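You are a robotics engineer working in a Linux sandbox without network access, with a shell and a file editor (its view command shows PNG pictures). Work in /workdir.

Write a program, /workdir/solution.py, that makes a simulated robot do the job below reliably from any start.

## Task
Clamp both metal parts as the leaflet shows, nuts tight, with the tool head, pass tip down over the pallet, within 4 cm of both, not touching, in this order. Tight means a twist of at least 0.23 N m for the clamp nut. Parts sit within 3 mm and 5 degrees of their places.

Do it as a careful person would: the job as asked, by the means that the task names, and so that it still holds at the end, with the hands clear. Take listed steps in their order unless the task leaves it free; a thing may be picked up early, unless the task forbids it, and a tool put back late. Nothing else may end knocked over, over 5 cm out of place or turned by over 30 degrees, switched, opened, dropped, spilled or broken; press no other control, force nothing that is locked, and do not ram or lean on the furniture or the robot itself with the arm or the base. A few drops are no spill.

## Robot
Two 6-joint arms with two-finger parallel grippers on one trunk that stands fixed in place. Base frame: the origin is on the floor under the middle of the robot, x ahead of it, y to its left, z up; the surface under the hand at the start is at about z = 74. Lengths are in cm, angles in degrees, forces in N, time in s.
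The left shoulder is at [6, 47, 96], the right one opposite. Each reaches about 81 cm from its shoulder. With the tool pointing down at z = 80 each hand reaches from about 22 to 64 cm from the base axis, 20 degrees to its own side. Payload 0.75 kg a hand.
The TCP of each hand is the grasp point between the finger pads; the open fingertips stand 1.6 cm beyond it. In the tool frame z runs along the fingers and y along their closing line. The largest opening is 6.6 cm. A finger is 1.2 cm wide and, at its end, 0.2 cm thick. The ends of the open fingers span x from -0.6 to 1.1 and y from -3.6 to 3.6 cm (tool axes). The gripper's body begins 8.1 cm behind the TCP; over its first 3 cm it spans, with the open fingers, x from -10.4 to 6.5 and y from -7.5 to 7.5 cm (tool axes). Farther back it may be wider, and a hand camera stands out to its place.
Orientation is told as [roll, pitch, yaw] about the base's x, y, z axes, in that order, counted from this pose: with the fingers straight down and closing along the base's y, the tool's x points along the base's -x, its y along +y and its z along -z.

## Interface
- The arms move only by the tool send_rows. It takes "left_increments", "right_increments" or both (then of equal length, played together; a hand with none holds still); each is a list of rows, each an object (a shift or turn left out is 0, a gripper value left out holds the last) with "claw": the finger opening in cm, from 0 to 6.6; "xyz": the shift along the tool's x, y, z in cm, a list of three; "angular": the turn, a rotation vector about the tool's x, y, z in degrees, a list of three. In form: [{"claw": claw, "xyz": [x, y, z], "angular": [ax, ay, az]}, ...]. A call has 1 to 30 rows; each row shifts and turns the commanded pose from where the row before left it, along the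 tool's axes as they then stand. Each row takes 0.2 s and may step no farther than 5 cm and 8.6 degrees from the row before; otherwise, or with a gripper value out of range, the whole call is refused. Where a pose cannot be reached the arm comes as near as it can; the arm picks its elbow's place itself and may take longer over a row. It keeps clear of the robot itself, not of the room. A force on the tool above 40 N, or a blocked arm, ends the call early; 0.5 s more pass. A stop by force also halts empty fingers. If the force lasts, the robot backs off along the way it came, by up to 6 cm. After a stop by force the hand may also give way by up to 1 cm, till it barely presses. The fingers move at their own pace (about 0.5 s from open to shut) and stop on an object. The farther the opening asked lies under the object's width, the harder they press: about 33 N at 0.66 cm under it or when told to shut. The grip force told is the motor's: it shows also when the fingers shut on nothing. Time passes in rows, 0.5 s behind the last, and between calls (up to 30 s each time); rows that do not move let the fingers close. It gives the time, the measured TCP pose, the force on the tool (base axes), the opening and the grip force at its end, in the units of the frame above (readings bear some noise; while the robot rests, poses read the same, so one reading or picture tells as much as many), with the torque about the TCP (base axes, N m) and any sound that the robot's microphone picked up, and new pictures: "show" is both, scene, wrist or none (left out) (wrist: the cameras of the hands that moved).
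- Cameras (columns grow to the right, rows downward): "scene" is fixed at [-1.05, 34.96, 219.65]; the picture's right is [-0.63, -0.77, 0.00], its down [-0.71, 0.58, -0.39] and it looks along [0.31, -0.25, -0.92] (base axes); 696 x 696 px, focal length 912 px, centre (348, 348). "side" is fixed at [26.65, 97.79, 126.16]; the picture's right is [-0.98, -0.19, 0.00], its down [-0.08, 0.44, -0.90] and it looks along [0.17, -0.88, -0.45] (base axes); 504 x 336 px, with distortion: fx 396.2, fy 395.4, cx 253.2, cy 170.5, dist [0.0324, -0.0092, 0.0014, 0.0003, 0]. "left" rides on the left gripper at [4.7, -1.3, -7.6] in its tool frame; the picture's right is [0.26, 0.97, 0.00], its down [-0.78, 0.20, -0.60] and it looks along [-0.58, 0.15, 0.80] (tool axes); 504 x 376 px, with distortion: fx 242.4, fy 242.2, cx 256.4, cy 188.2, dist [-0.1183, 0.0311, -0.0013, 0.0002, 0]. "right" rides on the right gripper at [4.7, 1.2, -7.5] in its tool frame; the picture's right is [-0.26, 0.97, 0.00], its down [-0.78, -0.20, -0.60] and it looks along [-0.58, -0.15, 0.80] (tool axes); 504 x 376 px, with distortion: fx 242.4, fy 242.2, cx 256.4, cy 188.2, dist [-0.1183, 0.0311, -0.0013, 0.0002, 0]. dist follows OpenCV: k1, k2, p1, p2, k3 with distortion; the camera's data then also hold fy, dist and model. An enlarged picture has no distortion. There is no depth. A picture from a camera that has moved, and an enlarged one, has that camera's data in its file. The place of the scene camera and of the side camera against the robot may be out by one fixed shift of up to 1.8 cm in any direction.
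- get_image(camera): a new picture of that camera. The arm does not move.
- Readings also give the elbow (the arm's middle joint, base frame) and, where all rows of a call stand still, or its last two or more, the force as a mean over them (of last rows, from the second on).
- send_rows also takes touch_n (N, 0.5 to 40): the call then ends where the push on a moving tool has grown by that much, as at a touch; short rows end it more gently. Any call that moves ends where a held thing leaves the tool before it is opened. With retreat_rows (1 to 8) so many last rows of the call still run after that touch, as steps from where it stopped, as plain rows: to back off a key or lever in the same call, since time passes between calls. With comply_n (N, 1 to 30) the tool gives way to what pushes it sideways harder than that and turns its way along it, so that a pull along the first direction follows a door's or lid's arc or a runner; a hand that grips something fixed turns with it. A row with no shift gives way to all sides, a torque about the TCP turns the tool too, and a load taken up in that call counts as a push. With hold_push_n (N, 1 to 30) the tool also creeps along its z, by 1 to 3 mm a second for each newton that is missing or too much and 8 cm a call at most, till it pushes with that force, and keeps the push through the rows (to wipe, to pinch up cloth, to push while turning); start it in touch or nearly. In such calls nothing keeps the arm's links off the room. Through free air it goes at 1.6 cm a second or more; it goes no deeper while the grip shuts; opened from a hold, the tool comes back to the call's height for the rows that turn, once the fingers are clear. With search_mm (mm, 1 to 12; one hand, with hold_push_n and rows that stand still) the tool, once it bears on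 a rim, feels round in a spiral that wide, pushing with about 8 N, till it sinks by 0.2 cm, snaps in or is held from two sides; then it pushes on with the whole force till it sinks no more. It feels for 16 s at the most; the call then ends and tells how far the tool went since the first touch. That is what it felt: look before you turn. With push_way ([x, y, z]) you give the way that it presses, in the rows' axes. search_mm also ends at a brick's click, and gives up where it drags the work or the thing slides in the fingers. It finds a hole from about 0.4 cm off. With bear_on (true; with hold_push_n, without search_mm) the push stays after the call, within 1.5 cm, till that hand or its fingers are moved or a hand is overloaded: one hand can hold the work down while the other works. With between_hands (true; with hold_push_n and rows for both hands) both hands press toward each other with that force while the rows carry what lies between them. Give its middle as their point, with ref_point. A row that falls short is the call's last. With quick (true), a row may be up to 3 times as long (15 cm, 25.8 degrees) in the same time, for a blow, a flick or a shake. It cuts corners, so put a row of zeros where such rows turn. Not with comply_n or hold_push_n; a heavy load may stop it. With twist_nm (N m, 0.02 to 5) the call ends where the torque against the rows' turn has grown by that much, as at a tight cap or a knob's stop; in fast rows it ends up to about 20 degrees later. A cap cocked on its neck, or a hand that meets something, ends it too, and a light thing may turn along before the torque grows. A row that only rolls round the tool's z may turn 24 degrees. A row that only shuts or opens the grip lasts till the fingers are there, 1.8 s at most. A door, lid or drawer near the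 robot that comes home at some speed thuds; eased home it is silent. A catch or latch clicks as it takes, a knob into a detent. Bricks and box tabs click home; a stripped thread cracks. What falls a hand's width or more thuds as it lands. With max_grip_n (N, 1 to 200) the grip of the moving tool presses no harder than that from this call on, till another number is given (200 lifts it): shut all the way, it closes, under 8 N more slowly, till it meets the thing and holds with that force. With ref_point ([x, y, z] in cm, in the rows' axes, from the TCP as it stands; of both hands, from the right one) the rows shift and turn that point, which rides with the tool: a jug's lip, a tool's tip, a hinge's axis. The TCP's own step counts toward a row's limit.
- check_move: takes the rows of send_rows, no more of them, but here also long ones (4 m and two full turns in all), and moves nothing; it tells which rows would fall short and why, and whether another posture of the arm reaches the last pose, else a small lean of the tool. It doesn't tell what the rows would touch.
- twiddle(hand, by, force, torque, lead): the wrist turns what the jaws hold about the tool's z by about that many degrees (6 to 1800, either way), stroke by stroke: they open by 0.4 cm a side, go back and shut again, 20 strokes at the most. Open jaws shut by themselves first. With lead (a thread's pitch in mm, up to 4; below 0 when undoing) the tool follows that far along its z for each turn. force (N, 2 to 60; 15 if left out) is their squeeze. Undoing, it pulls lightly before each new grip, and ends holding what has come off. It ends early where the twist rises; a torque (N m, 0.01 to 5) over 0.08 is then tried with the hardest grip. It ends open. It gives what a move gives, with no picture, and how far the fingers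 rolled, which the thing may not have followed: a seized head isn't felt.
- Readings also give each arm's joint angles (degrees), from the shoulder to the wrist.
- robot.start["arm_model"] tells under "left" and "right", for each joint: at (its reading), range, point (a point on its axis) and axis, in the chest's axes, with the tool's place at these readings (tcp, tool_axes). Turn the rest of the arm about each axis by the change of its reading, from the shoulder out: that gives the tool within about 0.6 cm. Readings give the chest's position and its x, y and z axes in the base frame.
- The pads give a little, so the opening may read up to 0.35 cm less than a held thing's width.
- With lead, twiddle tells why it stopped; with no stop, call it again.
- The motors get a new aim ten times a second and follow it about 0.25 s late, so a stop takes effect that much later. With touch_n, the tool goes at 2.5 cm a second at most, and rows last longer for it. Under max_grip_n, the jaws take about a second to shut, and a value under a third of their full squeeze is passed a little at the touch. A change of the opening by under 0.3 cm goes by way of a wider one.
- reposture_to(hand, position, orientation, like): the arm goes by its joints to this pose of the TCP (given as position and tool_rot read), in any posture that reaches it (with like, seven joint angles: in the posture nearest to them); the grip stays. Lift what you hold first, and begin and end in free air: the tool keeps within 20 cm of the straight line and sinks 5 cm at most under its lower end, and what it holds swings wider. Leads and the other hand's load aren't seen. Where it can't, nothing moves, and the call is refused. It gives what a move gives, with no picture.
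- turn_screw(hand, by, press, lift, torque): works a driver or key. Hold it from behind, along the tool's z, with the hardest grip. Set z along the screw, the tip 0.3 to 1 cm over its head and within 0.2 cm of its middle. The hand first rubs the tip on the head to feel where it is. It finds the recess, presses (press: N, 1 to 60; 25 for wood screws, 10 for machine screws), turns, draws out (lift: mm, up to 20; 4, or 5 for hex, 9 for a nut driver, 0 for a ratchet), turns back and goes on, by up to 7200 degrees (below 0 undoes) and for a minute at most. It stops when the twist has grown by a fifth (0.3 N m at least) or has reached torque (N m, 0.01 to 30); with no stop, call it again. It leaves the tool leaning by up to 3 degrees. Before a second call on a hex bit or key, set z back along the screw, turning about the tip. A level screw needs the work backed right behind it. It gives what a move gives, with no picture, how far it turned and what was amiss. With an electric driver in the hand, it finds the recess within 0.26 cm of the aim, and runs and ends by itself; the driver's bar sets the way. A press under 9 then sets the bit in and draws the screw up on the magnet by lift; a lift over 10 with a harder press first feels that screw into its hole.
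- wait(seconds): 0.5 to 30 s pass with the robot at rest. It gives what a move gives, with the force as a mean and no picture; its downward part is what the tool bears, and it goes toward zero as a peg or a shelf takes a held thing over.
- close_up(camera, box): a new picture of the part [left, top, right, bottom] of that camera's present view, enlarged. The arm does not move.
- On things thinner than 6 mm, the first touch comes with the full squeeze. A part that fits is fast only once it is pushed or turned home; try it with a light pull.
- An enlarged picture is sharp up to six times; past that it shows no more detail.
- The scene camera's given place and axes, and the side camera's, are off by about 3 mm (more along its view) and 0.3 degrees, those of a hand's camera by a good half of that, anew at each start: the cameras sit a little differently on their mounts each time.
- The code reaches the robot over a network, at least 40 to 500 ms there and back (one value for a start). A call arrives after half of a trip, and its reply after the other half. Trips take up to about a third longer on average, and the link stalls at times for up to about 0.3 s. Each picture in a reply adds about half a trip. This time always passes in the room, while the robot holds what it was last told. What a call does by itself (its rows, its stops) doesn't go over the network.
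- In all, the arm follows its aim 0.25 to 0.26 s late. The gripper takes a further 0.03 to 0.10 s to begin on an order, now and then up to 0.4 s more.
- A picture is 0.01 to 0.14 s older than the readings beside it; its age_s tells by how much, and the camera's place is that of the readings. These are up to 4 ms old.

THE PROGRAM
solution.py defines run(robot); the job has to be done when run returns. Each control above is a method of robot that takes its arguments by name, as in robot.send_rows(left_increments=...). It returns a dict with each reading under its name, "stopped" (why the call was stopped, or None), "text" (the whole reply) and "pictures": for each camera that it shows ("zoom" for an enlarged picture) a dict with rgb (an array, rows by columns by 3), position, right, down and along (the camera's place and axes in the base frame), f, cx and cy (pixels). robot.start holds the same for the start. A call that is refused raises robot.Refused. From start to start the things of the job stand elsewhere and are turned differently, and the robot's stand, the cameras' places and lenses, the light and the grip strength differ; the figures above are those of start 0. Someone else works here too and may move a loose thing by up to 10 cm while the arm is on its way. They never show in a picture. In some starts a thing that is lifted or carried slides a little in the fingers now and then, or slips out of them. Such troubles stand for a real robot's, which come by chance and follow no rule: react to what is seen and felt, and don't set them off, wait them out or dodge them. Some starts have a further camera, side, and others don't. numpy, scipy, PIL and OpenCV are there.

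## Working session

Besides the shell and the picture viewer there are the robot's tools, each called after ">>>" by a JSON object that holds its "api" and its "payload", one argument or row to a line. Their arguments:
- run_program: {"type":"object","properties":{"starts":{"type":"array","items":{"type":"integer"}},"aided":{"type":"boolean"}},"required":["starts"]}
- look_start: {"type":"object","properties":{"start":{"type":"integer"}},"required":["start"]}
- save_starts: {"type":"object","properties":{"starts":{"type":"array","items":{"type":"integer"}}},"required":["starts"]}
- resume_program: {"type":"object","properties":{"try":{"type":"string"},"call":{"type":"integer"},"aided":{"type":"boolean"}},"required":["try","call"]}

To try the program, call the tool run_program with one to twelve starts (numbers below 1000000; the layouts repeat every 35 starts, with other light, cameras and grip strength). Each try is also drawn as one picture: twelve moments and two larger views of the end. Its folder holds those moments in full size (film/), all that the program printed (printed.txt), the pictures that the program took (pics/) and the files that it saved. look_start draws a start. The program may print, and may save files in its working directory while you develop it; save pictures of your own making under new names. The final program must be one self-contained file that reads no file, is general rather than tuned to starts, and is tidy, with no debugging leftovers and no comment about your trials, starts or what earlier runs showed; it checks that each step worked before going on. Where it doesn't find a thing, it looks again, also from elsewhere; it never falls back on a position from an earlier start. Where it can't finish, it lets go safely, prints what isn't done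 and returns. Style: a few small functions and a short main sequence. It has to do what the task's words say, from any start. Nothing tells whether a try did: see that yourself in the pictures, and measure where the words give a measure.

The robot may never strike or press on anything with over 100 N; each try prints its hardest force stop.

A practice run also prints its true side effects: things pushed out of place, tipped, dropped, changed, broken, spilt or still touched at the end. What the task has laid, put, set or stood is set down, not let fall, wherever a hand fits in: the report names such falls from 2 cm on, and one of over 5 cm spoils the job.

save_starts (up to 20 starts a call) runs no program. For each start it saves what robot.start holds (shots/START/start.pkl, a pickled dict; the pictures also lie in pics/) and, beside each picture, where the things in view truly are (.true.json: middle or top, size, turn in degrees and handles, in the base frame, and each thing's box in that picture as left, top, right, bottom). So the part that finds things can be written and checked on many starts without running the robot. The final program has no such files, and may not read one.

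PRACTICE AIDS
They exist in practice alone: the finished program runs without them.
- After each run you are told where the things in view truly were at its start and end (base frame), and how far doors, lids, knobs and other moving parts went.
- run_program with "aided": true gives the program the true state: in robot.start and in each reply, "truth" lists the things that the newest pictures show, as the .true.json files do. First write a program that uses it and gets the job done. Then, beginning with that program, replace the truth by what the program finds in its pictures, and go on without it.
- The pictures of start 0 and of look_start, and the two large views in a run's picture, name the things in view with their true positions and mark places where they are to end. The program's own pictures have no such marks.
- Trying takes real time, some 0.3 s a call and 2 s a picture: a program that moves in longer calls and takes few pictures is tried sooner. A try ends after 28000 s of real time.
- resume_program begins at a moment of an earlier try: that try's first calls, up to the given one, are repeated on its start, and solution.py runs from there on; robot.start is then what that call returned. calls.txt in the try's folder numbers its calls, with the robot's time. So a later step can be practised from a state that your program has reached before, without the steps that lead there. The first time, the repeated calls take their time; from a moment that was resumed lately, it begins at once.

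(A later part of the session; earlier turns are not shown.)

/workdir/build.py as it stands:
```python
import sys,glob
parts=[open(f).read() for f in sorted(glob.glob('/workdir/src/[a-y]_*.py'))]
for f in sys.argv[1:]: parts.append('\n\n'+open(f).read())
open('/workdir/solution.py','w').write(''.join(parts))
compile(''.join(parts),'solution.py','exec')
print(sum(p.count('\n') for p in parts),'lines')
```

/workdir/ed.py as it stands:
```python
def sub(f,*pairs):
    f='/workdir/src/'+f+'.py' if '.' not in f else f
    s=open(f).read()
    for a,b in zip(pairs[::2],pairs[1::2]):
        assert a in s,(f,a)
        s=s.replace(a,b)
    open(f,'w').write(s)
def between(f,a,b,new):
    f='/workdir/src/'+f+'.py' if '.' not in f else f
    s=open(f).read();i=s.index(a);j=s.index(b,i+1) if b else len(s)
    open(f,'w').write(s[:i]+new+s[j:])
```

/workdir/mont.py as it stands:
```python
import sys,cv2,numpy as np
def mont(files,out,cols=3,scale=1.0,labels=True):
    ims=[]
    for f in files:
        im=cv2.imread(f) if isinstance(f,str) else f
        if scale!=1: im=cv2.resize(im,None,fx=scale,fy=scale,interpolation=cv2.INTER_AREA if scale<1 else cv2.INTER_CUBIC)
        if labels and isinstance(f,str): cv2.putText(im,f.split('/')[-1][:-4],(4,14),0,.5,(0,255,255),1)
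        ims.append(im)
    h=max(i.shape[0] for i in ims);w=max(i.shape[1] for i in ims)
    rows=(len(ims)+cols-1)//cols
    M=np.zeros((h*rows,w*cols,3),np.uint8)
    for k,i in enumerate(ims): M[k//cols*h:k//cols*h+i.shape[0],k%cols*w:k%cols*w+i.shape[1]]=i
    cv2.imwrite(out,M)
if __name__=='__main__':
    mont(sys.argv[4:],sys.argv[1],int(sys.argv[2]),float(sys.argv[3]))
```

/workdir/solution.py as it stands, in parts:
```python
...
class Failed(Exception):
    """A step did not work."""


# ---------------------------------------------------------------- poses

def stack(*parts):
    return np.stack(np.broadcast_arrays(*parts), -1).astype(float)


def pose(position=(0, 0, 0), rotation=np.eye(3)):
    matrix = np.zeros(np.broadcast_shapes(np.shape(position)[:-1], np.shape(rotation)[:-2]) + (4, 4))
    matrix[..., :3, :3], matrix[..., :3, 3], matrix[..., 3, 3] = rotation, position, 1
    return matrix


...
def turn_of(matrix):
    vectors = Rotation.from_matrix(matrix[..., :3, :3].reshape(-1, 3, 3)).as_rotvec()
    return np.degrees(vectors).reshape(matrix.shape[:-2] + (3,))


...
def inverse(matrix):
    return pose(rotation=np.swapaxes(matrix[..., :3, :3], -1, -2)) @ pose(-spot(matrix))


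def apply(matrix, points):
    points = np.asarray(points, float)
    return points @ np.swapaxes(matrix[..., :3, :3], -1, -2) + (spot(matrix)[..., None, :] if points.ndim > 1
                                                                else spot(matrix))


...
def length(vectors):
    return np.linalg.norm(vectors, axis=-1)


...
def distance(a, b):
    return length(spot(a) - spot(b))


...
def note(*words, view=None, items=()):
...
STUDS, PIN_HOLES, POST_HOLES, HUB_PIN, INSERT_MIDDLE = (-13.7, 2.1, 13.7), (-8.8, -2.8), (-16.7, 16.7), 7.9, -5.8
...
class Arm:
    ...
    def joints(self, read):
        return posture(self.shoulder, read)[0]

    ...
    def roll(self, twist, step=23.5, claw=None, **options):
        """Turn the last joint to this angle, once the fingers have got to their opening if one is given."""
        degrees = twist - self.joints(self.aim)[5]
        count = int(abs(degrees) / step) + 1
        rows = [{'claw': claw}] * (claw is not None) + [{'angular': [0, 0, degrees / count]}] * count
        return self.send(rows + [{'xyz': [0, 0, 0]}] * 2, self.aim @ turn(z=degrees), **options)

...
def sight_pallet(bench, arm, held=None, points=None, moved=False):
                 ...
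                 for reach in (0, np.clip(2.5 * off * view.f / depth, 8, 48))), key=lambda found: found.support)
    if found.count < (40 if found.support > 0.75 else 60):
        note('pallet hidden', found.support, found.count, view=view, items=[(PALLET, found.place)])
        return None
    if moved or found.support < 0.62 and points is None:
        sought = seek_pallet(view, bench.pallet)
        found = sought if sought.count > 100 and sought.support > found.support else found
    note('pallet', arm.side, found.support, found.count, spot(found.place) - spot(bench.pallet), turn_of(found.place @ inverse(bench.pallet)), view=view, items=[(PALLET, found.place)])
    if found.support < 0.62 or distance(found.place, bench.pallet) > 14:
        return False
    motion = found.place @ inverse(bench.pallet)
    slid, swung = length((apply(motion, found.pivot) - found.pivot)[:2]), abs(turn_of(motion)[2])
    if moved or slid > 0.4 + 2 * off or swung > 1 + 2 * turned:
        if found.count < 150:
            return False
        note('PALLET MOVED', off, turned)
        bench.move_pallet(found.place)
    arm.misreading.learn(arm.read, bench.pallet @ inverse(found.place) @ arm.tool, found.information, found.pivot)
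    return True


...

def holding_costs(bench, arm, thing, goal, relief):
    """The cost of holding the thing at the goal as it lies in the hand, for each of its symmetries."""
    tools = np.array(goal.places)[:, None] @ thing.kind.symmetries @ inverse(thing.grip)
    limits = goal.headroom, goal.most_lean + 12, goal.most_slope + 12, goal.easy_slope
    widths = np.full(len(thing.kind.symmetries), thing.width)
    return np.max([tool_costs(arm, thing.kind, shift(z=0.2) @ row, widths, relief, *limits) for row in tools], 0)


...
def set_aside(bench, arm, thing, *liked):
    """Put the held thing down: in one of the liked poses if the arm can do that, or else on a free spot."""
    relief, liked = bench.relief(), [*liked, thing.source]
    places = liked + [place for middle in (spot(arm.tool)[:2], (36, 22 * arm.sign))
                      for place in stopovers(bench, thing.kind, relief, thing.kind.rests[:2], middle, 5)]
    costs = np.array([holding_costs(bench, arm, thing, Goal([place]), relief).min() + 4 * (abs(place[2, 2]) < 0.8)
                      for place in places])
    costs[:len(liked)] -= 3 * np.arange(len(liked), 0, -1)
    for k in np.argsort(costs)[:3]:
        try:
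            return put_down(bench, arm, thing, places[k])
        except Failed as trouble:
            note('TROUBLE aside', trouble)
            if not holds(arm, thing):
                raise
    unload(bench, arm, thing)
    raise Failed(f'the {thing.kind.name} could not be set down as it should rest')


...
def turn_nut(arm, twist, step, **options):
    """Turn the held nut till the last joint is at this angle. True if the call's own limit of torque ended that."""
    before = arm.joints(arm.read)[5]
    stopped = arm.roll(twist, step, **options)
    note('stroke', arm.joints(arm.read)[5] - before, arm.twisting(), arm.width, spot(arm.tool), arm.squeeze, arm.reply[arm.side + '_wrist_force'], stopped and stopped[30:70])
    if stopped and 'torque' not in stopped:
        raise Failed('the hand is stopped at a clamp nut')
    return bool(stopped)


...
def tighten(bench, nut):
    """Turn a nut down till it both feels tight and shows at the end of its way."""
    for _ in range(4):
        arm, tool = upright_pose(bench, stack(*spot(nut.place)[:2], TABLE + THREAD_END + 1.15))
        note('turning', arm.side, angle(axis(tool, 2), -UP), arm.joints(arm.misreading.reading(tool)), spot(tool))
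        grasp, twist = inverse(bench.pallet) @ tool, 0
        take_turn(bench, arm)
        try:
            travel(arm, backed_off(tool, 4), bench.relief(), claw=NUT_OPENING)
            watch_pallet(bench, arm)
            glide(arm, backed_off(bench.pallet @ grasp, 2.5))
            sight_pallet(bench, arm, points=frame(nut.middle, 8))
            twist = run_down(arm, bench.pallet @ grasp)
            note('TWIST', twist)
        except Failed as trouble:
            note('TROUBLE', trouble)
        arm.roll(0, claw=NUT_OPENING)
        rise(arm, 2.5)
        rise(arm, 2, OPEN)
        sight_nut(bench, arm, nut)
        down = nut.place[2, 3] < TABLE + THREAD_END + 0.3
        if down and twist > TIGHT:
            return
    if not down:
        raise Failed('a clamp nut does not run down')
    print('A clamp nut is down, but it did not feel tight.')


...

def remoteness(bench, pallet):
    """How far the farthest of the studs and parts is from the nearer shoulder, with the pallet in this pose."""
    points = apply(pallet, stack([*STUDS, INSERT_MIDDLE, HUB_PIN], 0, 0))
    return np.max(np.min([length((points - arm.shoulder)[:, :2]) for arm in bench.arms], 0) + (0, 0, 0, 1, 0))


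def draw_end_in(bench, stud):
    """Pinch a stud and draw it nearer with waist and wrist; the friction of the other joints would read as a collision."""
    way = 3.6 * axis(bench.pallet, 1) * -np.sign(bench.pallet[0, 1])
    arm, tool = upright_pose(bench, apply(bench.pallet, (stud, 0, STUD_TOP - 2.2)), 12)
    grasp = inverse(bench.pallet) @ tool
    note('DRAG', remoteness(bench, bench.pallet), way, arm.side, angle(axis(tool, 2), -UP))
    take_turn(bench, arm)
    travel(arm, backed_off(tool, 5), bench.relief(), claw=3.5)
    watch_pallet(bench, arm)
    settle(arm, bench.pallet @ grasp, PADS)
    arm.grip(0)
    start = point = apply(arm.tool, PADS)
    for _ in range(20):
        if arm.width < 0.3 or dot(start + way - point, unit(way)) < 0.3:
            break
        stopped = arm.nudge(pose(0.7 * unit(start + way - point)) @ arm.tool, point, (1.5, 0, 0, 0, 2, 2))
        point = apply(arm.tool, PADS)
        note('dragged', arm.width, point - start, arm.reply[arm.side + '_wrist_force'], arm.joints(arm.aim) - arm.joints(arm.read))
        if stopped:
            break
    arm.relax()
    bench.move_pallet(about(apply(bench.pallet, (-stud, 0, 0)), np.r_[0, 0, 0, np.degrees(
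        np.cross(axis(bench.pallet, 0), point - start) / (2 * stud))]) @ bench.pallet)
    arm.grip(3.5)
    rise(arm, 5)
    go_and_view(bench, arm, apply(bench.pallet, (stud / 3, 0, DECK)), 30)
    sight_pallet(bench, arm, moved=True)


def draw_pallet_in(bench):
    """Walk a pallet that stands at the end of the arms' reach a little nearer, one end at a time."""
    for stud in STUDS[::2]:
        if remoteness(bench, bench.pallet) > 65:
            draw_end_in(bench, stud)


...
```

```bash
cd /workdir; grep -E "stroke|TWIST" runs/018_start32/log.txt | sed -n '15,75p' | cut -c1-120
```

```text
[870 1142s] stroke 119.63 0.04 2.64 [38.34 13.43 82.34] 24.00 [-7.2, 3.9, 3.3] None
[873 1150s] stroke 119.25 0.07 2.64 [38.35 13.38 82.34] 24.30 [-2.1, 0.5, 3.7] None
[876 1158s] stroke 119.69 0.10 2.64 [38.39 13.48 82.34] 23.90 [-3.3, 2.6, 0.8] None
[879 1166s] stroke 119.49 0.04 2.64 [38.32 13.34 82.44] 24.00 [-2.4, -2.0, 4.4] None
[882 1172s] stroke 32.28 -0.12 2.70 [38.74 13.42 82.44] 23.70 [7.8, -7.8, 2.0] the torque grew by the amount asked; the
[885 1176s] stroke 3.56 0.28 2.67 [38.68 13.44 82.42] 24.20 [7.2, -6.5, 2.0] None
[886 1178s] stroke 4.72 0.38 2.70 [38.65 13.43 82.42] 23.90 [3.5, -3.8, 0.9] None
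[887 1180s] stroke 5.32 0.31 2.73 [38.62 13.42 82.42] 23.70 [3.1, -4.3, 1.3] None
[887 1180s] TWIST 0.32
[945 1251s] stroke 119.54 0.12 2.45 [38.79 -2.38 82.25] 23.60 [11.5, 11.2, 6.7] None
[948 1258s] stroke 119.43 0.09 2.45 [38.75 -2.34 82.24] 24.30 [1.9, -2.1, 4.1] None
[951 1266s] stroke 119.43 0.06 2.42 [38.76 -2.35 82.13] 23.90 [-17.2, -25.0, -0.6] None
[954 1273s] stroke 119.69 0.09 2.42 [38.72 -2.35 82.14] 24.20 [-1.2, -3.6, 2.8] None
[957 1280s] stroke 119.32 0.08 2.45 [38.85 -2.39 82.12] 24.60 [2.0, -0.8, 1.9] None
[960 1287s] stroke 119.27 0.08 2.42 [38.65 -2.32 81.96] 23.60 [8.6, 9.8, 5.8] None
[963 1294s] stroke 119.18 0.12 2.45 [38.68 -2.33 82.03] 23.70 [-15.3, -21.4, -0.8] None
[966 1301s] stroke 118.96 0.12 2.64 [38.74 -2.35 82.22] 24.20 [4.2, 4.8, 4.8] None
[969 1308s] stroke 119.53 0.11 2.64 [38.76 -2.34 82.25] 24.20 [-14.0, -19.5, -0.2] None
[972 1316s] stroke 119.25 0.11 2.45 [38.66 -2.33 81.91] 24.40 [-10.4, -16.5, 0.6] None
[982 1331s] stroke 119.95 0.01 2.42 [38.54 -2.34 81.84] 24.40 [-16.1, -21.0, -4.0] None
[991 1345s] stroke 119.67 0.04 2.64 [38.50 -2.32 82.22] 24.30 [0.5, 0.7, 0.0] None
[994 1352s] stroke 119.44 0.04 2.64 [38.54 -2.30 82.51] 24.00 [0.1, -1.8, 0.9] None
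[997 1359s] stroke 119.48 0.12 2.64 [38.59 -2.31 82.46] 24.00 [-14.7, -20.8, -0.3] None
[1000 1366s] stroke 120.03 0.00 2.64 [38.46 -2.31 82.35] 24.20 [-13.1, -17.3, 0.3] None
[1003 1374s] stroke 119.82 0.05 2.64 [38.55 -2.30 82.47] 24.20 [3.7, 3.3, 2.1] None
[1006 1381s] stroke 119.45 0.03 2.64 [38.61 -2.31 82.66] 24.00 [-9.3, -12.6, 0.0] None
[1009 1388s] stroke 119.61 0.03 2.64 [38.54 -2.31 82.64] 24.00 [9.7, 14.3, 5.7] None
[1012 1395s] stroke 119.70 0.16 2.64 [38.54 -2.32 82.68] 24.20 [-18.3, -24.9, -0.4] None
[1015 1400s] stroke 11.02 -0.34 2.67 [38.35 -2.20 82.78] 23.80 [-15.2, -18.6, 0.2]  the torque grew by the amount asked;
[1025 1414s] stroke 3.96 0.18 2.70 [38.47 -2.10 82.24] 24.20 [-1.7, -2.7, 0.0] None
[1026 1415s] stroke 5.14 0.06 2.67 [38.48 -2.03 82.25] 24.00 [7.7, 11.0, 0.4] None
[1027 1417s] stroke 4.53 0.28 2.64 [38.50 -2.03 82.25] 23.60 [-0.4, -2.0, -0.2] None
[1028 1418s] stroke 5.02 0.32 2.67 [38.51 -2.07 82.25] 23.90 [1.5, 0.3, -0.2] None
[1029 1420s] stroke 4.93 0.27 2.70 [38.53 -2.11 82.26] 24.30 [-10.7, -15.0, -0.7] None
[1030 1422s] stroke 4.91 0.25 2.73 [38.60 -2.09 82.28] 24.40 [8.1, 10.4, 0.4] None
[1031 1423s] stroke 5.47 0.22 2.70 [38.58 -2.14 82.29] 24.10 [-1.9, -3.4, 0.4] None
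[1032 1425s] stroke 5.48 0.11 2.67 [38.66 -2.11 82.27] 24.20 [9.9, 10.5, 1.9] None
[1033 1427s] stroke 4.41 0.19 2.64 [38.66 -2.13 82.29] 23.80 [0.1, -1.5, 0.0] None
[1034 1428s] stroke 4.44 0.37 2.67 [38.67 -2.16 82.28] 24.50 [0.3, 0.2, -0.2] None
[1037 1433s] stroke 17.61 -0.07 2.67 [38.39 -2.16 82.17] 22.70 [-9.4, -10.7, -0.1]  the torque grew by the amount asked;
[1040 1438s] stroke 4.20 0.20 2.70 [38.44 -2.13 82.21] 23.90 [2.5, 2.7, 0.1] None
[1041 1439s] stroke 5.42 0.16 2.67 [38.46 -2.13 82.22] 24.20 [-5.0, -6.3, -2.0] None
[1042 1441s] stroke 4.72 0.23 2.64 [38.48 -2.13 82.22] 23.90 [1.7, 1.9, 0.3] None
[1043 1442s] stroke 4.50 0.36 2.67 [38.50 -2.10 82.22] 23.80 [0.0, -0.9, 0.6] None
[1044 1444s] stroke 5.23 0.26 2.70 [38.53 -2.15 82.22] 24.20 [13.6, 15.4, 4.5] None
[1045 1445s] stroke 5.36 0.25 2.70 [38.53 -2.17 82.21] 24.00 [1.1, -0.3, 1.5] None
[1046 1447s] stroke 5.34 0.22 2.70 [38.50 -2.21 82.22] 24.10 [-11.9, -16.8, -0.5] None
[1047 1449s] stroke 5.20 0.14 2.67 [38.54 -2.19 82.22] 23.80 [-3.3, -4.6, 0.2] None
[1048 1450s] stroke 4.67 0.16 2.64 [38.59 -2.19 82.21] 23.80 [9.6, 11.7, 1.9] None
[1049 1452s] stroke 4.28 0.38 2.64 [38.58 -2.22 82.22] 24.00 [6.3, 6.9, 1.8] None
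[1049 1452s] TWIST 0.29
[1133 1584s] stroke 119.47 0.04 2.48 [ 38.86 -14.02  82.18] 24.20 [-0.3, -4.8, 1.9] None
[1136 1593s] stroke 119.91 -0.01 2.48 [ 38.76 -13.98  82.10] 24.20 [-1.5, -5.6, 0.2] None
[1139 1600s] stroke 119.85 0.01 2.48 [ 38.70 -13.96  82.09] 24.20 [-0.8, -4.3, 0.4] None
[1142 1607s] stroke 120.03 -0.01 2.48 [ 38.73 -13.98  82.03] 24.20 [-8.4, -11.6, 0.7] None
[1145 1614s] stroke 119.60 0.00 2.48 [ 38.78 -13.99  82.04] 24.10 [-1.0, -4.3, 0.0] None
[1148 1622s] stroke 119.47 0.05 2.45 [ 38.82 -14.02  82.02] 23.90 [-0.6, -4.7, -0.4] None
[1151 1629s] stroke 119.43 0.03 2.45 [ 38.67 -13.96  81.99] 23.90 [-3.7, -5.2, -0.7] None
[1154 1637s] stroke 119.78 -0.01 2.45 [ 38.65 -13.97  81.96] 24.00 [-3.8, -5.3, 0.4] None
[1164 1653s] stroke 119.60 0.02 2.45 [ 38.57 -13.97  81.95] 23.50 [-5.1, -5.5, 0.5] None
[1174 1668s] stroke 119.07 0.15 2.64 [ 38.85 -14.01  82.18] 24.30 [-5.7, -6.7, 7.1] None
```

```bash
cd /workdir; python3 - <<'E'
from ed import *
sub('k_handle',"""        except Failed as trouble:
            note('TROUBLE aside', trouble)
            if not holds""","""        except Failed as trouble:
            retry(trouble)
            if not holds""","""        except Failed as trouble:
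            note('TROUBLE', trouble)
        arm.roll(0""","""        except Failed as trouble:
            retry(trouble)
        arm.roll(0""")
sub('m_job',"            note('TROUBLE', trouble)\n","            retry(trouble)\n")
sub('a_geometry','''    """A step did not work."""
''','''    """A step did not work."""


def retry(trouble):
    note('TROUBLE', trouble)
    print(f'Trying anew, as {trouble}.')
''')
sub('l_room','''        if remoteness(bench, bench.pallet) > 65:
            draw_end_in(bench, stud)
''','''        try:
            if remoteness(bench) > 65:
                draw_end_in(bench, stud)
        except Failed as trouble:
            retry(trouble)
''','def remoteness(bench, pallet):','def remoteness(bench):',', with the pallet in this pose."""','."""','points = apply(pallet, stack([*STUDS','points = apply(bench.pallet, stack([*STUDS',"note('DRAG', remoteness(bench, bench.pallet)","note('DRAG', remoteness(bench)")
E
python3 strip.py; cp solution.py /tmp/final_try.py; python3 build.py exp/main.py; (QUICK=1 timeout 550 python3 mock.py 34 > /tmp/m34.out 2>&1 &) ; QUICK=1 timeout 550 python3 mock.py 26 > /tmp/m26.out 2>&1; sleep 5; tail -n 4 /tmp/m34.out /tmp/m26.out; grep -nE "TUG|tugged|DRAG|dragged|HIT|FAILED|DRAW|Trace|TROUBLE|CENTRE" /tmp/mock34/log.txt /tmp/mock26/log.txt | cut -c1-200 | head -40
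```

```text
2501 lines; long: [(946, 126), (1590, 125), (2407, 129)]
unused wrap
unused arg holding_costs bench
unused local turn_nut before
unused run
unused arg rests_after fallen
2644 lines
==> /tmp/m34.out <==
  File "/workdir/mock.py", line 18, in __init__
    st=pickle.load(open(f'/workdir/shots/{n%35}/start.pkl','rb'));s.t=0;s.things=[];s.truth=truth_of(n)
                   ~~~~^^^^^^^^^^^^^^^^^^^^^^^^^^^^^^^^^^^^^^^^^
FileNotFoundError: [Errno 2] No such file or directory: '/workdir/shots/34/start.pkl'

==> /tmp/m26.out <==
Trying anew, as the fingers missed a clamp nut.
Trying anew, as the fingers missed a clamp nut.
FAILED a clamp nut does not run down
time 2178 [('dowel p', -3.0, -0.0, 4.2), ('dowel p', -8.8, -0.2, 1.6), ('tread i', -5.9, 0.1, 3.0), ('hub bla', 7.9, 0.1, 3.0), ('heel po', 16.8, 0.2, 1.8), ('heel po', -16.7, -0.0, 1.8), ('long st', 13.7, -0.0, 4.4), ('long st', -13.7, -0.0, 4.7), ('short s', 2.1, 0.0, 4.7), ('clamp n', -13.2, -0.1, 6.4), ('clamp n', -46.3, -4.6, 0.1), ('clamp n', -35.1, 4.7, 0.9), ('tool he', -36.3, 1.1, 3.1)]
/tmp/mock26/log.txt:110:[153 248s] DRAG 67.60 [-3.60 -0.17  0.00] right 13.50 [-0.98 -0.02 -0.20]
/tmp/mock26/log.txt:113:[161 269s] dragged 0.76 [3.60 0.17 0.00] [0.00 0.00 0.00] [-0.18  0.43  0.45 -0.03 -0.27  0.08]
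/tmp/mock26/log.txt:114:[162 270s] dragged 0.76 [ 3.00  0.13 -0.10] [0.00 0.00 0.00] [ 0.18  0.37  0.57 -0.09 -0.09  0.12]
/tmp/mock26/log.txt:115:[163 271s] dragged 0.76 [ 2.41  0.09 -0.18] [0.00 0.00 0.00] [ 0.18  0.39  0.53 -0.10 -0.06  0.12]
/tmp/mock26/log.txt:116:[164 272s] dragged 0.76 [ 1.83  0.06 -0.26] [0.00 0.00 0.00] [ 0.19  0.35  0.59 -0.13 -0.10  0.12]
/tmp/mock26/log.txt:117:[165 273s] dragged 0.76 [ 1.24  0.03 -0.31] [0.00 0.00 0.00] [ 0.18  0.42  0.46 -0.11  0.02  0.07]
/tmp/mock26/log.txt:118:[166 274s] dragged 0.76 [ 0.67  0.00 -0.35] [0.00 0.00 0.00] [ 0.19  0.42  0.46 -0.11  0.02  0.13]
/tmp/mock26/log.txt:119:[167 275s] dragged 0.76 [ 0.14 -0.01 -0.38] [0.00 0.00 0.00] [ 0.17  0.38  0.54 -0.06 -0.06  0.02]
/tmp/mock26/log.txt:356:[434 624s] CENTRE -0.00 0.31
/tmp/mock26/log.txt:396:[473 668s] CENTRE 0.03 -0.27
/tmp/mock26/log.txt:455:[536 749s] CENTRE 0.01 -0.20
/tmp/mock26/log.txt:470:[555 786s] TROUBLE the pallet is not to be seen
/tmp/mock26/log.txt:494:[588 835s] TROUBLE the pallet is not to be seen
/tmp/mock26/log.txt:518:[621 884s] TROUBLE the pallet is not to be seen
/tmp/mock26/log.txt:542:[655 944s] TROUBLE the pallet is not to be seen
/tmp/mock26/log.txt:566:[688 995s] TROUBLE the pallet is not to be seen
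/tmp/mock26/log.txt:590:[721 1049s] TROUBLE the pallet is not to be seen
/tmp/mock26/log.txt:614:[754 1103s] TROUBLE the pallet is not to be seen
/tmp/mock26/log.txt:638:[787 1154s] TROUBLE the pallet is not to be seen
/tmp/mock26/log.txt:662:[820 1210s] TROUBLE the pallet is not to be seen
/tmp/mock26/log.txt:686:[854 1267s] TROUBLE the pallet is not to be seen
/tmp/mock26/log.txt:710:[888 1324s] TROUBLE the pallet is not to be seen
/tmp/mock26/log.txt:734:[921 1381s] TROUBLE the pallet is not to be seen
/tmp/mock26/log.txt:758:[954 1436s] TROUBLE the pallet is not to be seen
/tmp/mock26/log.txt:904:[1324 2146s] TROUBLE the fingers missed a clamp nut
/tmp/mock26/log.txt:911:[1341 2165s] TROUBLE the fingers missed a clamp nut
/tmp/mock26/log.txt:914:[1346 2169s] FAILED a clamp nut does not run down
grep: /tmp/mock34/log.txt: No such file or directory
```

```bash
cd /workdir; sed -n '456,472p;758,790p' /tmp/mock26/log.txt | cut -c1-170; ls /tmp/mock26/dbg | wc -l
```

```text
[536 749s] SAVED
[536 749s] PLAN clamp nut [ 59.47 -46.19  75.28] 1.00 0.44 right 7.50 None
[539 760s] thing clamp nut 0.75 116 [0.03 0.05 0.01] [ 0.35  0.97 -0.00] #195
[541 762s] thing clamp nut 0.65 121 [ 0.02 -0.01 -0.04] [-0.12 -0.15  0.02] #196
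[544 766s] settled [ 0.00 -0.01 -0.00] [0.05 0.05 0.03] 
[545 767s] gripped 2.52 2.80 33.00
[547 769s] held clamp nut 0.55 0.55 98 [-0.01 -0.00  0.02] [-0.29 -0.65  0.04]  #197
[549 775s] held clamp nut 0.55 0.55 97 [-0.00 -0.00  0.01] [ 0.01 -0.07 -0.00]  #198
[550 775s] pallet right 0.59 150 [-0.02 -0.03 -0.06] [-0.23 -0.02  0.15] #199
[550 775s] UNSEEN wide
[552 777s] pallet right 0.57 182 [ 0.00 -0.03 -0.04] [ 0.00 -0.53  0.25] #200
[552 777s] UNSEEN wide
[554 781s] pallet right 0.59 318 [-0.01 -0.04  0.10] [-0.10 -0.41  0.09] #201
[554 781s] UNSEEN wide
[555 786s] TROUBLE the pallet is not to be seen
[558 795s] held clamp nut 0.55 0.55 99 [-0.00 -0.00 -0.00] [-0.16  0.11  0.02]  #202
[560 797s] held clamp nut 0.55 0.55 100 [ 0.00  0.00 -0.00] [-0.09 -0.03  0.01]  #203
[954 1436s] TROUBLE the pallet is not to be seen
[957 1447s] held clamp nut 0.58 0.58 101 [ 0.01 -0.00 -0.01] [-0.04 -0.07  0.01]  #322
[959 1449s] held clamp nut 0.59 0.59 101 [-0.00  0.00  0.00] [ 0.03  0.00 -0.00]  #323
[959 1449s]   low [-0.00 -0.00  0.99] 0.00
[960 1451s]   low [-0.01  0.00  0.54] -0.00
[961 1452s]   low [-0.00 -0.00  0.09] -0.00
[962 1453s]   low [-0.00 -0.00  0.01] 0.37
[963 1454s]   low [-0.00  0.00  0.01] 0.82
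[963 1454s] down [-0.00  0.00  0.01] [ 0.00  0.17 -0.01]
[967 1457s] thing clamp nut 0.72 117 [-0.01 -0.01  0.05] [-0.35 -0.04  0.02] #324
[967 1457s] PLAN clamp nut [ 50.81 -46.54  75.30] 1.00 0.85 right 13.64 None
[970 1464s] thing clamp nut 0.67 112 [ 0.04 -0.00 -0.05] [ 0.18 -0.89 -0.02] #325
[972 1467s] thing clamp nut 0.57 112 [-0.01  0.01  0.01] [0.07 0.27 0.02] #326
[975 1470s] settled [-0.00 -0.00  0.00] [ 0.07  0.08 -0.01] 
[976 1472s] gripped 2.52 2.80 33.00
[978 1474s] held clamp nut 0.53 0.53 83 [ 0.00 -0.01  0.01] [-0.08  0.03 -0.02]  #327
[980 1478s] held clamp nut 0.54 0.54 81 [ 0.00  0.00 -0.01] [-0.17  0.18 -0.04]  #328
[981 1478s] pallet right 0.98 98 [ 0.05 -0.03  0.09] [ 0.30  0.16 -0.01] #329
[983 1480s] held clamp nut 0.55 0.55 80 [-0.00  0.00  0.00] [-0.10 -0.05 -0.02]  #330
[984 1480s] pallet right 0.98 84 [-0.01  0.01 -0.09] [-0.15  0.07  0.04] #331
[984 1480s] lined [ 0.00 -0.04  2.90] [ 0.02 -0.09 -0.01]
[986 1481s] held clamp nut 0.58 0.58 81 [ 0.00 -0.00 -0.00] [-0.03  0.02 -0.01]  #332
[987 1481s] pallet right 0.98 83 [-0.00 -0.00 -0.03] [ 0.01  0.39 -0.00] #333
[987 1481s] lined [ 0.00 -0.03  2.07] [ 0.01 -0.15 -0.05]
[987 1481s]   low [ 0.00 -0.03  2.07] -0.00
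[988 1483s]   low [-0.00 -0.00  1.62] -0.00
[989 1484s]   low [ 0.00 -0.00  1.42] -0.00
[990 1485s]   low [-0.00 -0.01  1.22] -0.00
[991 1486s]   low [0.00 0.01 1.02] -0.00
[992 1487s]   low [0.00 0.00 0.82] -0.00
[993 1488s]   low [-0.00  0.00  0.59] -0.00
[994 1489s]   low [-0.00 -0.00  0.13] -0.00
[995 1490s]   low [-0.01  0.00 -0.03] 0.28
708
```

```bash
cd /workdir; python3 mont.py /tmp/v.png 3 0.8 /tmp/mock26/dbg/{199,200,201}.jpg; cat runs/01[68]_start*/log.txt | grep -E "\] pallet (left|right)" | awk '{s=$5; if (s<0.66) print s, $6}' | sort | head -40; cat runs/01[68]_start*/log.txt | grep -cE "\] pallet (left|right)"; grep -c UNSEEN runs/01[68]_start*/log.txt | grep -v ":0"
```

```text
0.00 0
0.00 0
0.00 0
0.00 0
0.65 108
0.65 112
1685
runs/016_start24/log.txt:3
runs/016_start25/log.txt:3
```

View /tmp/v.png

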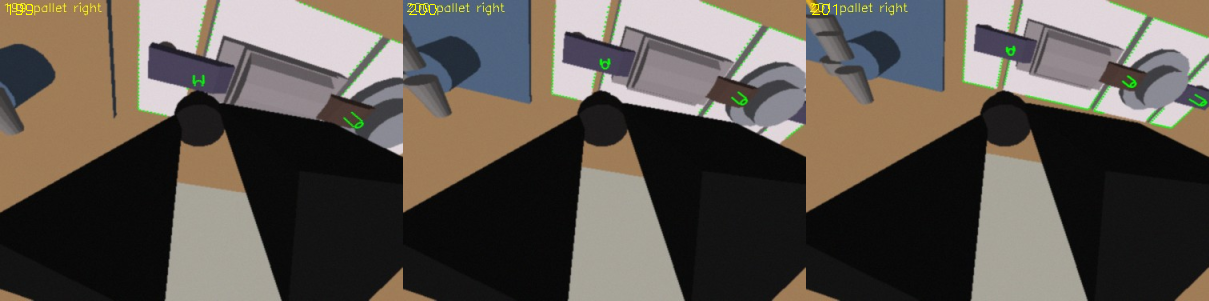

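```bash
cd /workdir; python3 - <<'E'
from ed import *
sub('g_pallet','''    if found.support < 0.62 or distance(found.place, bench.pallet) > 14:
        return False
    motion = found.place @ inverse(bench.pallet)
    slid, swung = length((apply(motion, found.pivot) - found.pivot)[:2]), abs(turn_of(motion)[2])
    if moved or slid > 0.4 + 2 * off or swung > 1 + 2 * turned:
        if found.count < 150:
            return False
''','''    if found.support < 0.53 or distance(found.place, bench.pallet) > 14:
        return False
    motion = found.place @ inverse(bench.pallet)
    slid, swung = length((apply(motion, found.pivot) - found.pivot)[:2]), abs(turn_of(motion)[2])
    if moved or slid > 0.4 + 2 * off or swung > 1 + 2 * turned:
        if found.support < 0.62 or found.count < 150:
            return False
''')
sub('k_handle',"    before = arm.joints(arm.read)[5]\n","","note('stroke', arm.joints(arm.read)[5] - before, ","note('stroke', ",
"def holding_costs(bench, arm,","def holding_costs(arm,","holding_costs(bench, arm,","holding_costs(arm,")
E
grep -n "def wrap" -A3 src/*.py; grep -n "wrap(" *.py exp/*.py src/*.py | grep -v solution | head -3; python3 strip.py; awk 'length>121 {print FILENAME": "FNR": "length}' solution.py | wc -l; python3 build.py exp/main.py; (QUICK=1 timeout 550 python3 mock.py 2 > /tmp/m2.out 2>&1 &) ; QUICK=1 timeout 550 python3 mock.py 26 > /tmp/m26.out 2>&1; sleep 5; tail -n 4 /tmp/m2.out /tmp/m26.out
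```

```text
src/a_geometry.py:107:def wrap(degrees):
src/a_geometry.py-108-    return (degrees + 180) % 360 - 180
src/a_geometry.py-109-
src/a_geometry.py-110-
src/a_geometry.py:107:def wrap(degrees):
2500 lines; long: [(946, 126), (1590, 125), (2406, 129)]
unused wrap
unused run
unused arg rests_after fallen
15
2643 lines
==> /tmp/m2.out <==
Trying anew, as the heel post lies badly in the hand.
Trying anew, as the heel post lies badly in the hand.
time 1241 [('dowel p', -2.8, 0.0, 1.6), ('dowel p', -8.8, 0.0, 1.6), ('tread i', -5.7, -0.0, 3.0), ('hub bla', 7.9, 0.1, 3.0), ('heel po', 16.7, 0.0, 1.8), ('heel po', -16.7, -0.1, 1.8), ('long st', 13.7, -0.1, 4.5), ('long st', -13.7, 0.0, 4.7), ('short s', 2.1, -0.0, 4.5), ('clamp n', 2.0, -0.0, 5.6), ('clamp n', 13.6, 0.0, 5.6), ('clamp n', -13.6, -0.1, 5.6), ('tool he', -47.5, -7.3, 0.7)]

==> /tmp/m26.out <==
Trying anew, as the fingers missed a clamp nut.
Trying anew, as the fingers missed a clamp nut.
FAILED a clamp nut does not run down
time 1255 [('dowel p', -3.0, -0.0, 4.2), ('dowel p', -8.8, -0.2, 1.6), ('tread i', -5.9, 0.1, 3.0), ('hub bla', 7.9, 0.1, 3.0), ('heel po', 16.8, 0.2, 1.8), ('heel po', -16.7, -0.0, 1.8), ('long st', 13.7, -0.0, 4.4), ('long st', -13.7, -0.0, 4.7), ('short s', 2.1, 0.0, 4.7), ('clamp n', -46.1, 4.1, 0.0), ('clamp n', -13.2, -0.1, 6.4), ('clamp n', -35.0, 4.7, 0.8), ('tool he', -36.3, 1.1, 3.1)]
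```

```bash
cd /workdir; sed -n '456,520p' /tmp/mock26/log.txt | grep -v "  low" | cut -c1-170; grep -n "stud\|STUD" mock.py | cut -c1-260
```

```text
[536 749s] SAVED
[536 749s] PLAN clamp nut [ 59.47 -46.19  75.28] 1.00 0.44 right 7.50 None
[539 760s] thing clamp nut 0.75 116 [0.03 0.05 0.01] [ 0.35  0.97 -0.00] #195
[541 762s] thing clamp nut 0.65 121 [ 0.02 -0.01 -0.04] [-0.12 -0.15  0.02] #196
[544 766s] settled [ 0.00 -0.01 -0.00] [0.05 0.05 0.03] 
[545 767s] gripped 2.52 2.80 33.00
[547 769s] held clamp nut 0.55 0.55 98 [-0.01 -0.00  0.02] [-0.29 -0.65  0.04]  #197
[549 775s] held clamp nut 0.55 0.55 97 [-0.00 -0.00  0.01] [ 0.01 -0.07 -0.00]  #198
[550 775s] pallet right 0.59 150 [-0.02 -0.03 -0.06] [-0.23 -0.02  0.15] #199
[552 777s] held clamp nut 0.59 0.59 98 [ 0.00 -0.00 -0.00] [-0.12  0.09  0.02]  #200
[553 777s] pallet hidden 0.75 53 #201
[554 777s] pallet right 0.70 115 [-0.01  0.00 -0.02] [0.02 0.09 0.09] #202
[554 777s] lined [-0.03 -0.00  2.86] [-0.02  0.13 -0.08]
[556 779s] held clamp nut 0.56 0.56 98 [-0.00  0.00  0.00] [ 0.01  0.03 -0.00]  #203
[557 779s] pallet right 0.85 49 [ 0.04 -0.00 -0.11] [-0.19  0.01 -0.10] #204
[557 779s] lined [0.00 0.00 2.08] [-0.05  0.10 -0.01]
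[568 789s] held clamp nut 0.53 0.53 98 [ 0.00  0.00 -0.01] [-0.05  0.03  0.01]  #205
[568 789s] LOWERED clamp nut [-0.04  0.05  0.04] [-0.52  1.19 -0.03] [0.00 0.00 0.00]
[572 794s] pallet right 0.86 81 [0.04 0.01 0.05] [ 0.26  0.03 -0.05] #206
[573 794s] thing clamp nut 0.66 117 [-0.09  0.06  0.07] [-1.04  1.56  0.02] #207
[573 794s] thing clamp nut 0.66 117 [-0.09  0.06 -0.55] [-1.04  1.57 -0.13] #208
[573 794s] thing clamp nut 0.66 117 [-0.10  0.06 -1.17] [-1.05  1.58 -0.10] #209
[573 794s] SEATED clamp nut 0.66 [0.09 0.06 0.07] [ 1.61  0.97 -0.13]
[573 794s] turning right 4.50 [33.31 53.35 49.89  5.37 74.21  0.69] [ 53.40 -13.81  82.45]
[575 796s] pallet right 0.88 129 [-0.03 -0.02  0.03] [-0.05 -0.33  0.09] #210
[577 798s] pallet right 0.88 85 [ 0.01  0.01 -0.02] [ 0.09 -0.06 -0.03] #211
[582 804s] settled [0.00 0.01 0.01] [-0.14  0.11 -0.04] 
[586 811s] stroke -0.00 2.48 [ 53.40 -13.82  82.46] 33.00 [0.00 0.00 0.00] None
[589 818s] stroke -0.00 2.48 [ 53.40 -13.82  82.51] 33.00 [0.00 0.00 0.00] None
[592 824s] stroke -0.00 2.48 [ 53.41 -13.82  82.55] 33.00 [0.00 0.00 0.00] None
[595 831s] stroke -0.00 2.48 [ 53.43 -13.81  82.59] 33.00 [0.00 0.00 0.00] None
[598 838s] stroke -0.00 2.48 [ 53.44 -13.80  82.63] 33.00 [0.00 0.00 0.00] None
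[601 845s] stroke -0.00 2.48 [ 53.46 -13.79  82.67] 33.00 [0.00 0.00 0.00] None
[604 852s] stroke -0.00 2.48 [ 53.47 -13.78  82.71] 33.00 [0.00 0.00 0.00] None
[607 858s] stroke -0.00 2.48 [ 53.49 -13.77  82.76] 33.00 [0.00 0.00 0.00] None
[610 865s] stroke -0.00 2.52 [ 53.50 -13.76  82.80] 33.00 [0.00 0.00 0.00] None
[613 872s] stroke -0.00 2.52 [ 53.52 -13.75  82.84] 33.00 [0.00 0.00 0.00] None
[616 879s] stroke -0.00 2.52 [ 53.54 -13.74  82.88] 33.00 [0.00 0.00 0.00] None
[619 886s] stroke -0.00 2.52 [ 53.55 -13.73  82.92] 33.00 [0.00 0.00 0.00] None
[624 892s] settled [ 0.00  0.01 -0.00] [-0.14  0.11 -0.04] 
[628 899s] stroke -0.00 2.44 [ 53.40 -13.82  82.48] 33.00 [0.00 0.00 0.00] None
[631 906s] stroke -0.00 2.44 [ 53.42 -13.81  82.52] 33.00 [0.00 0.00 0.00] None
[634 913s] stroke -0.00 2.44 [ 53.43 -13.80  82.56] 33.00 [0.00 0.00 0.00] None
[637 920s] stroke -0.00 2.44 [ 53.45 -13.79  82.60] 33.00 [0.00 0.00 0.00] None
[640 927s] stroke -0.00 2.44 [ 53.47 -13.78  82.64] 33.00 [0.00 0.00 0.00] None
[643 933s] stroke -0.00 2.44 [ 53.48 -13.77  82.69] 33.00 [0.00 0.00 0.00] None
[646 940s] stroke -0.00 2.44 [ 53.50 -13.76  82.73] 33.00 [0.00 0.00 0.00] None
[649 947s] stroke -0.00 2.48 [ 53.51 -13.75  82.77] 33.00 [0.00 0.00 0.00] None
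[652 954s] stroke -0.00 2.48 [ 53.53 -13.74  82.81] 33.00 [0.00 0.00 0.00] None
[655 961s] stroke -0.00 2.48 [ 53.54 -13.74  82.85] 33.00 [0.00 0.00 0.00] None
[658 967s] stroke -0.00 2.48 [ 53.55 -13.73  82.89] 33.00 [0.00 0.00 0.00] None
[661 974s] stroke -0.00 2.46 [ 53.56 -13.73  82.93] 33.00 [0.00 0.00 0.00] None
[666 981s] settled [0.00 0.01 0.01] [-0.14  0.11 -0.04] 
[670 988s] stroke -0.00 2.40 [ 53.40 -13.82  82.48] 33.00 [0.00 0.00 0.00] None
```

```bash
cd /workdir; ls; wc -l solution.py src/*.py; ls runs | tail -20
```

```text
build.py
cmp.py
dev.py
ed.py
exp
mock.py
mont.py
pics
runs
shots
solution.py
src
start0
stops.py
strip.py
tb.py
view
  2643 solution.py
   116 src/a_geometry.py
    78 src/a_z_note.py
    78 src/b_shape.py
   124 src/c_models.py
   239 src/d_view.py
   303 src/e_arm.py
   267 src/f_bench.py
   133 src/g_pallet.py
   150 src/h_kinds.py
   144 src/i_plan.py
   294 src/j_survey.py
   461 src/k_handle.py
   103 src/l_room.py
   115 src/m_job.py
    14 src/z_main.py
  5262 total
018_start39
018_start41
018_start55
018_start57
018_start59
018_start61
018_start62
018_start63
018_start64
019_start24
019_start26
999_start10
999_start15
999_start17
999_start19
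999_start2
999_start5
999_start6
999_start7
999_start9
```

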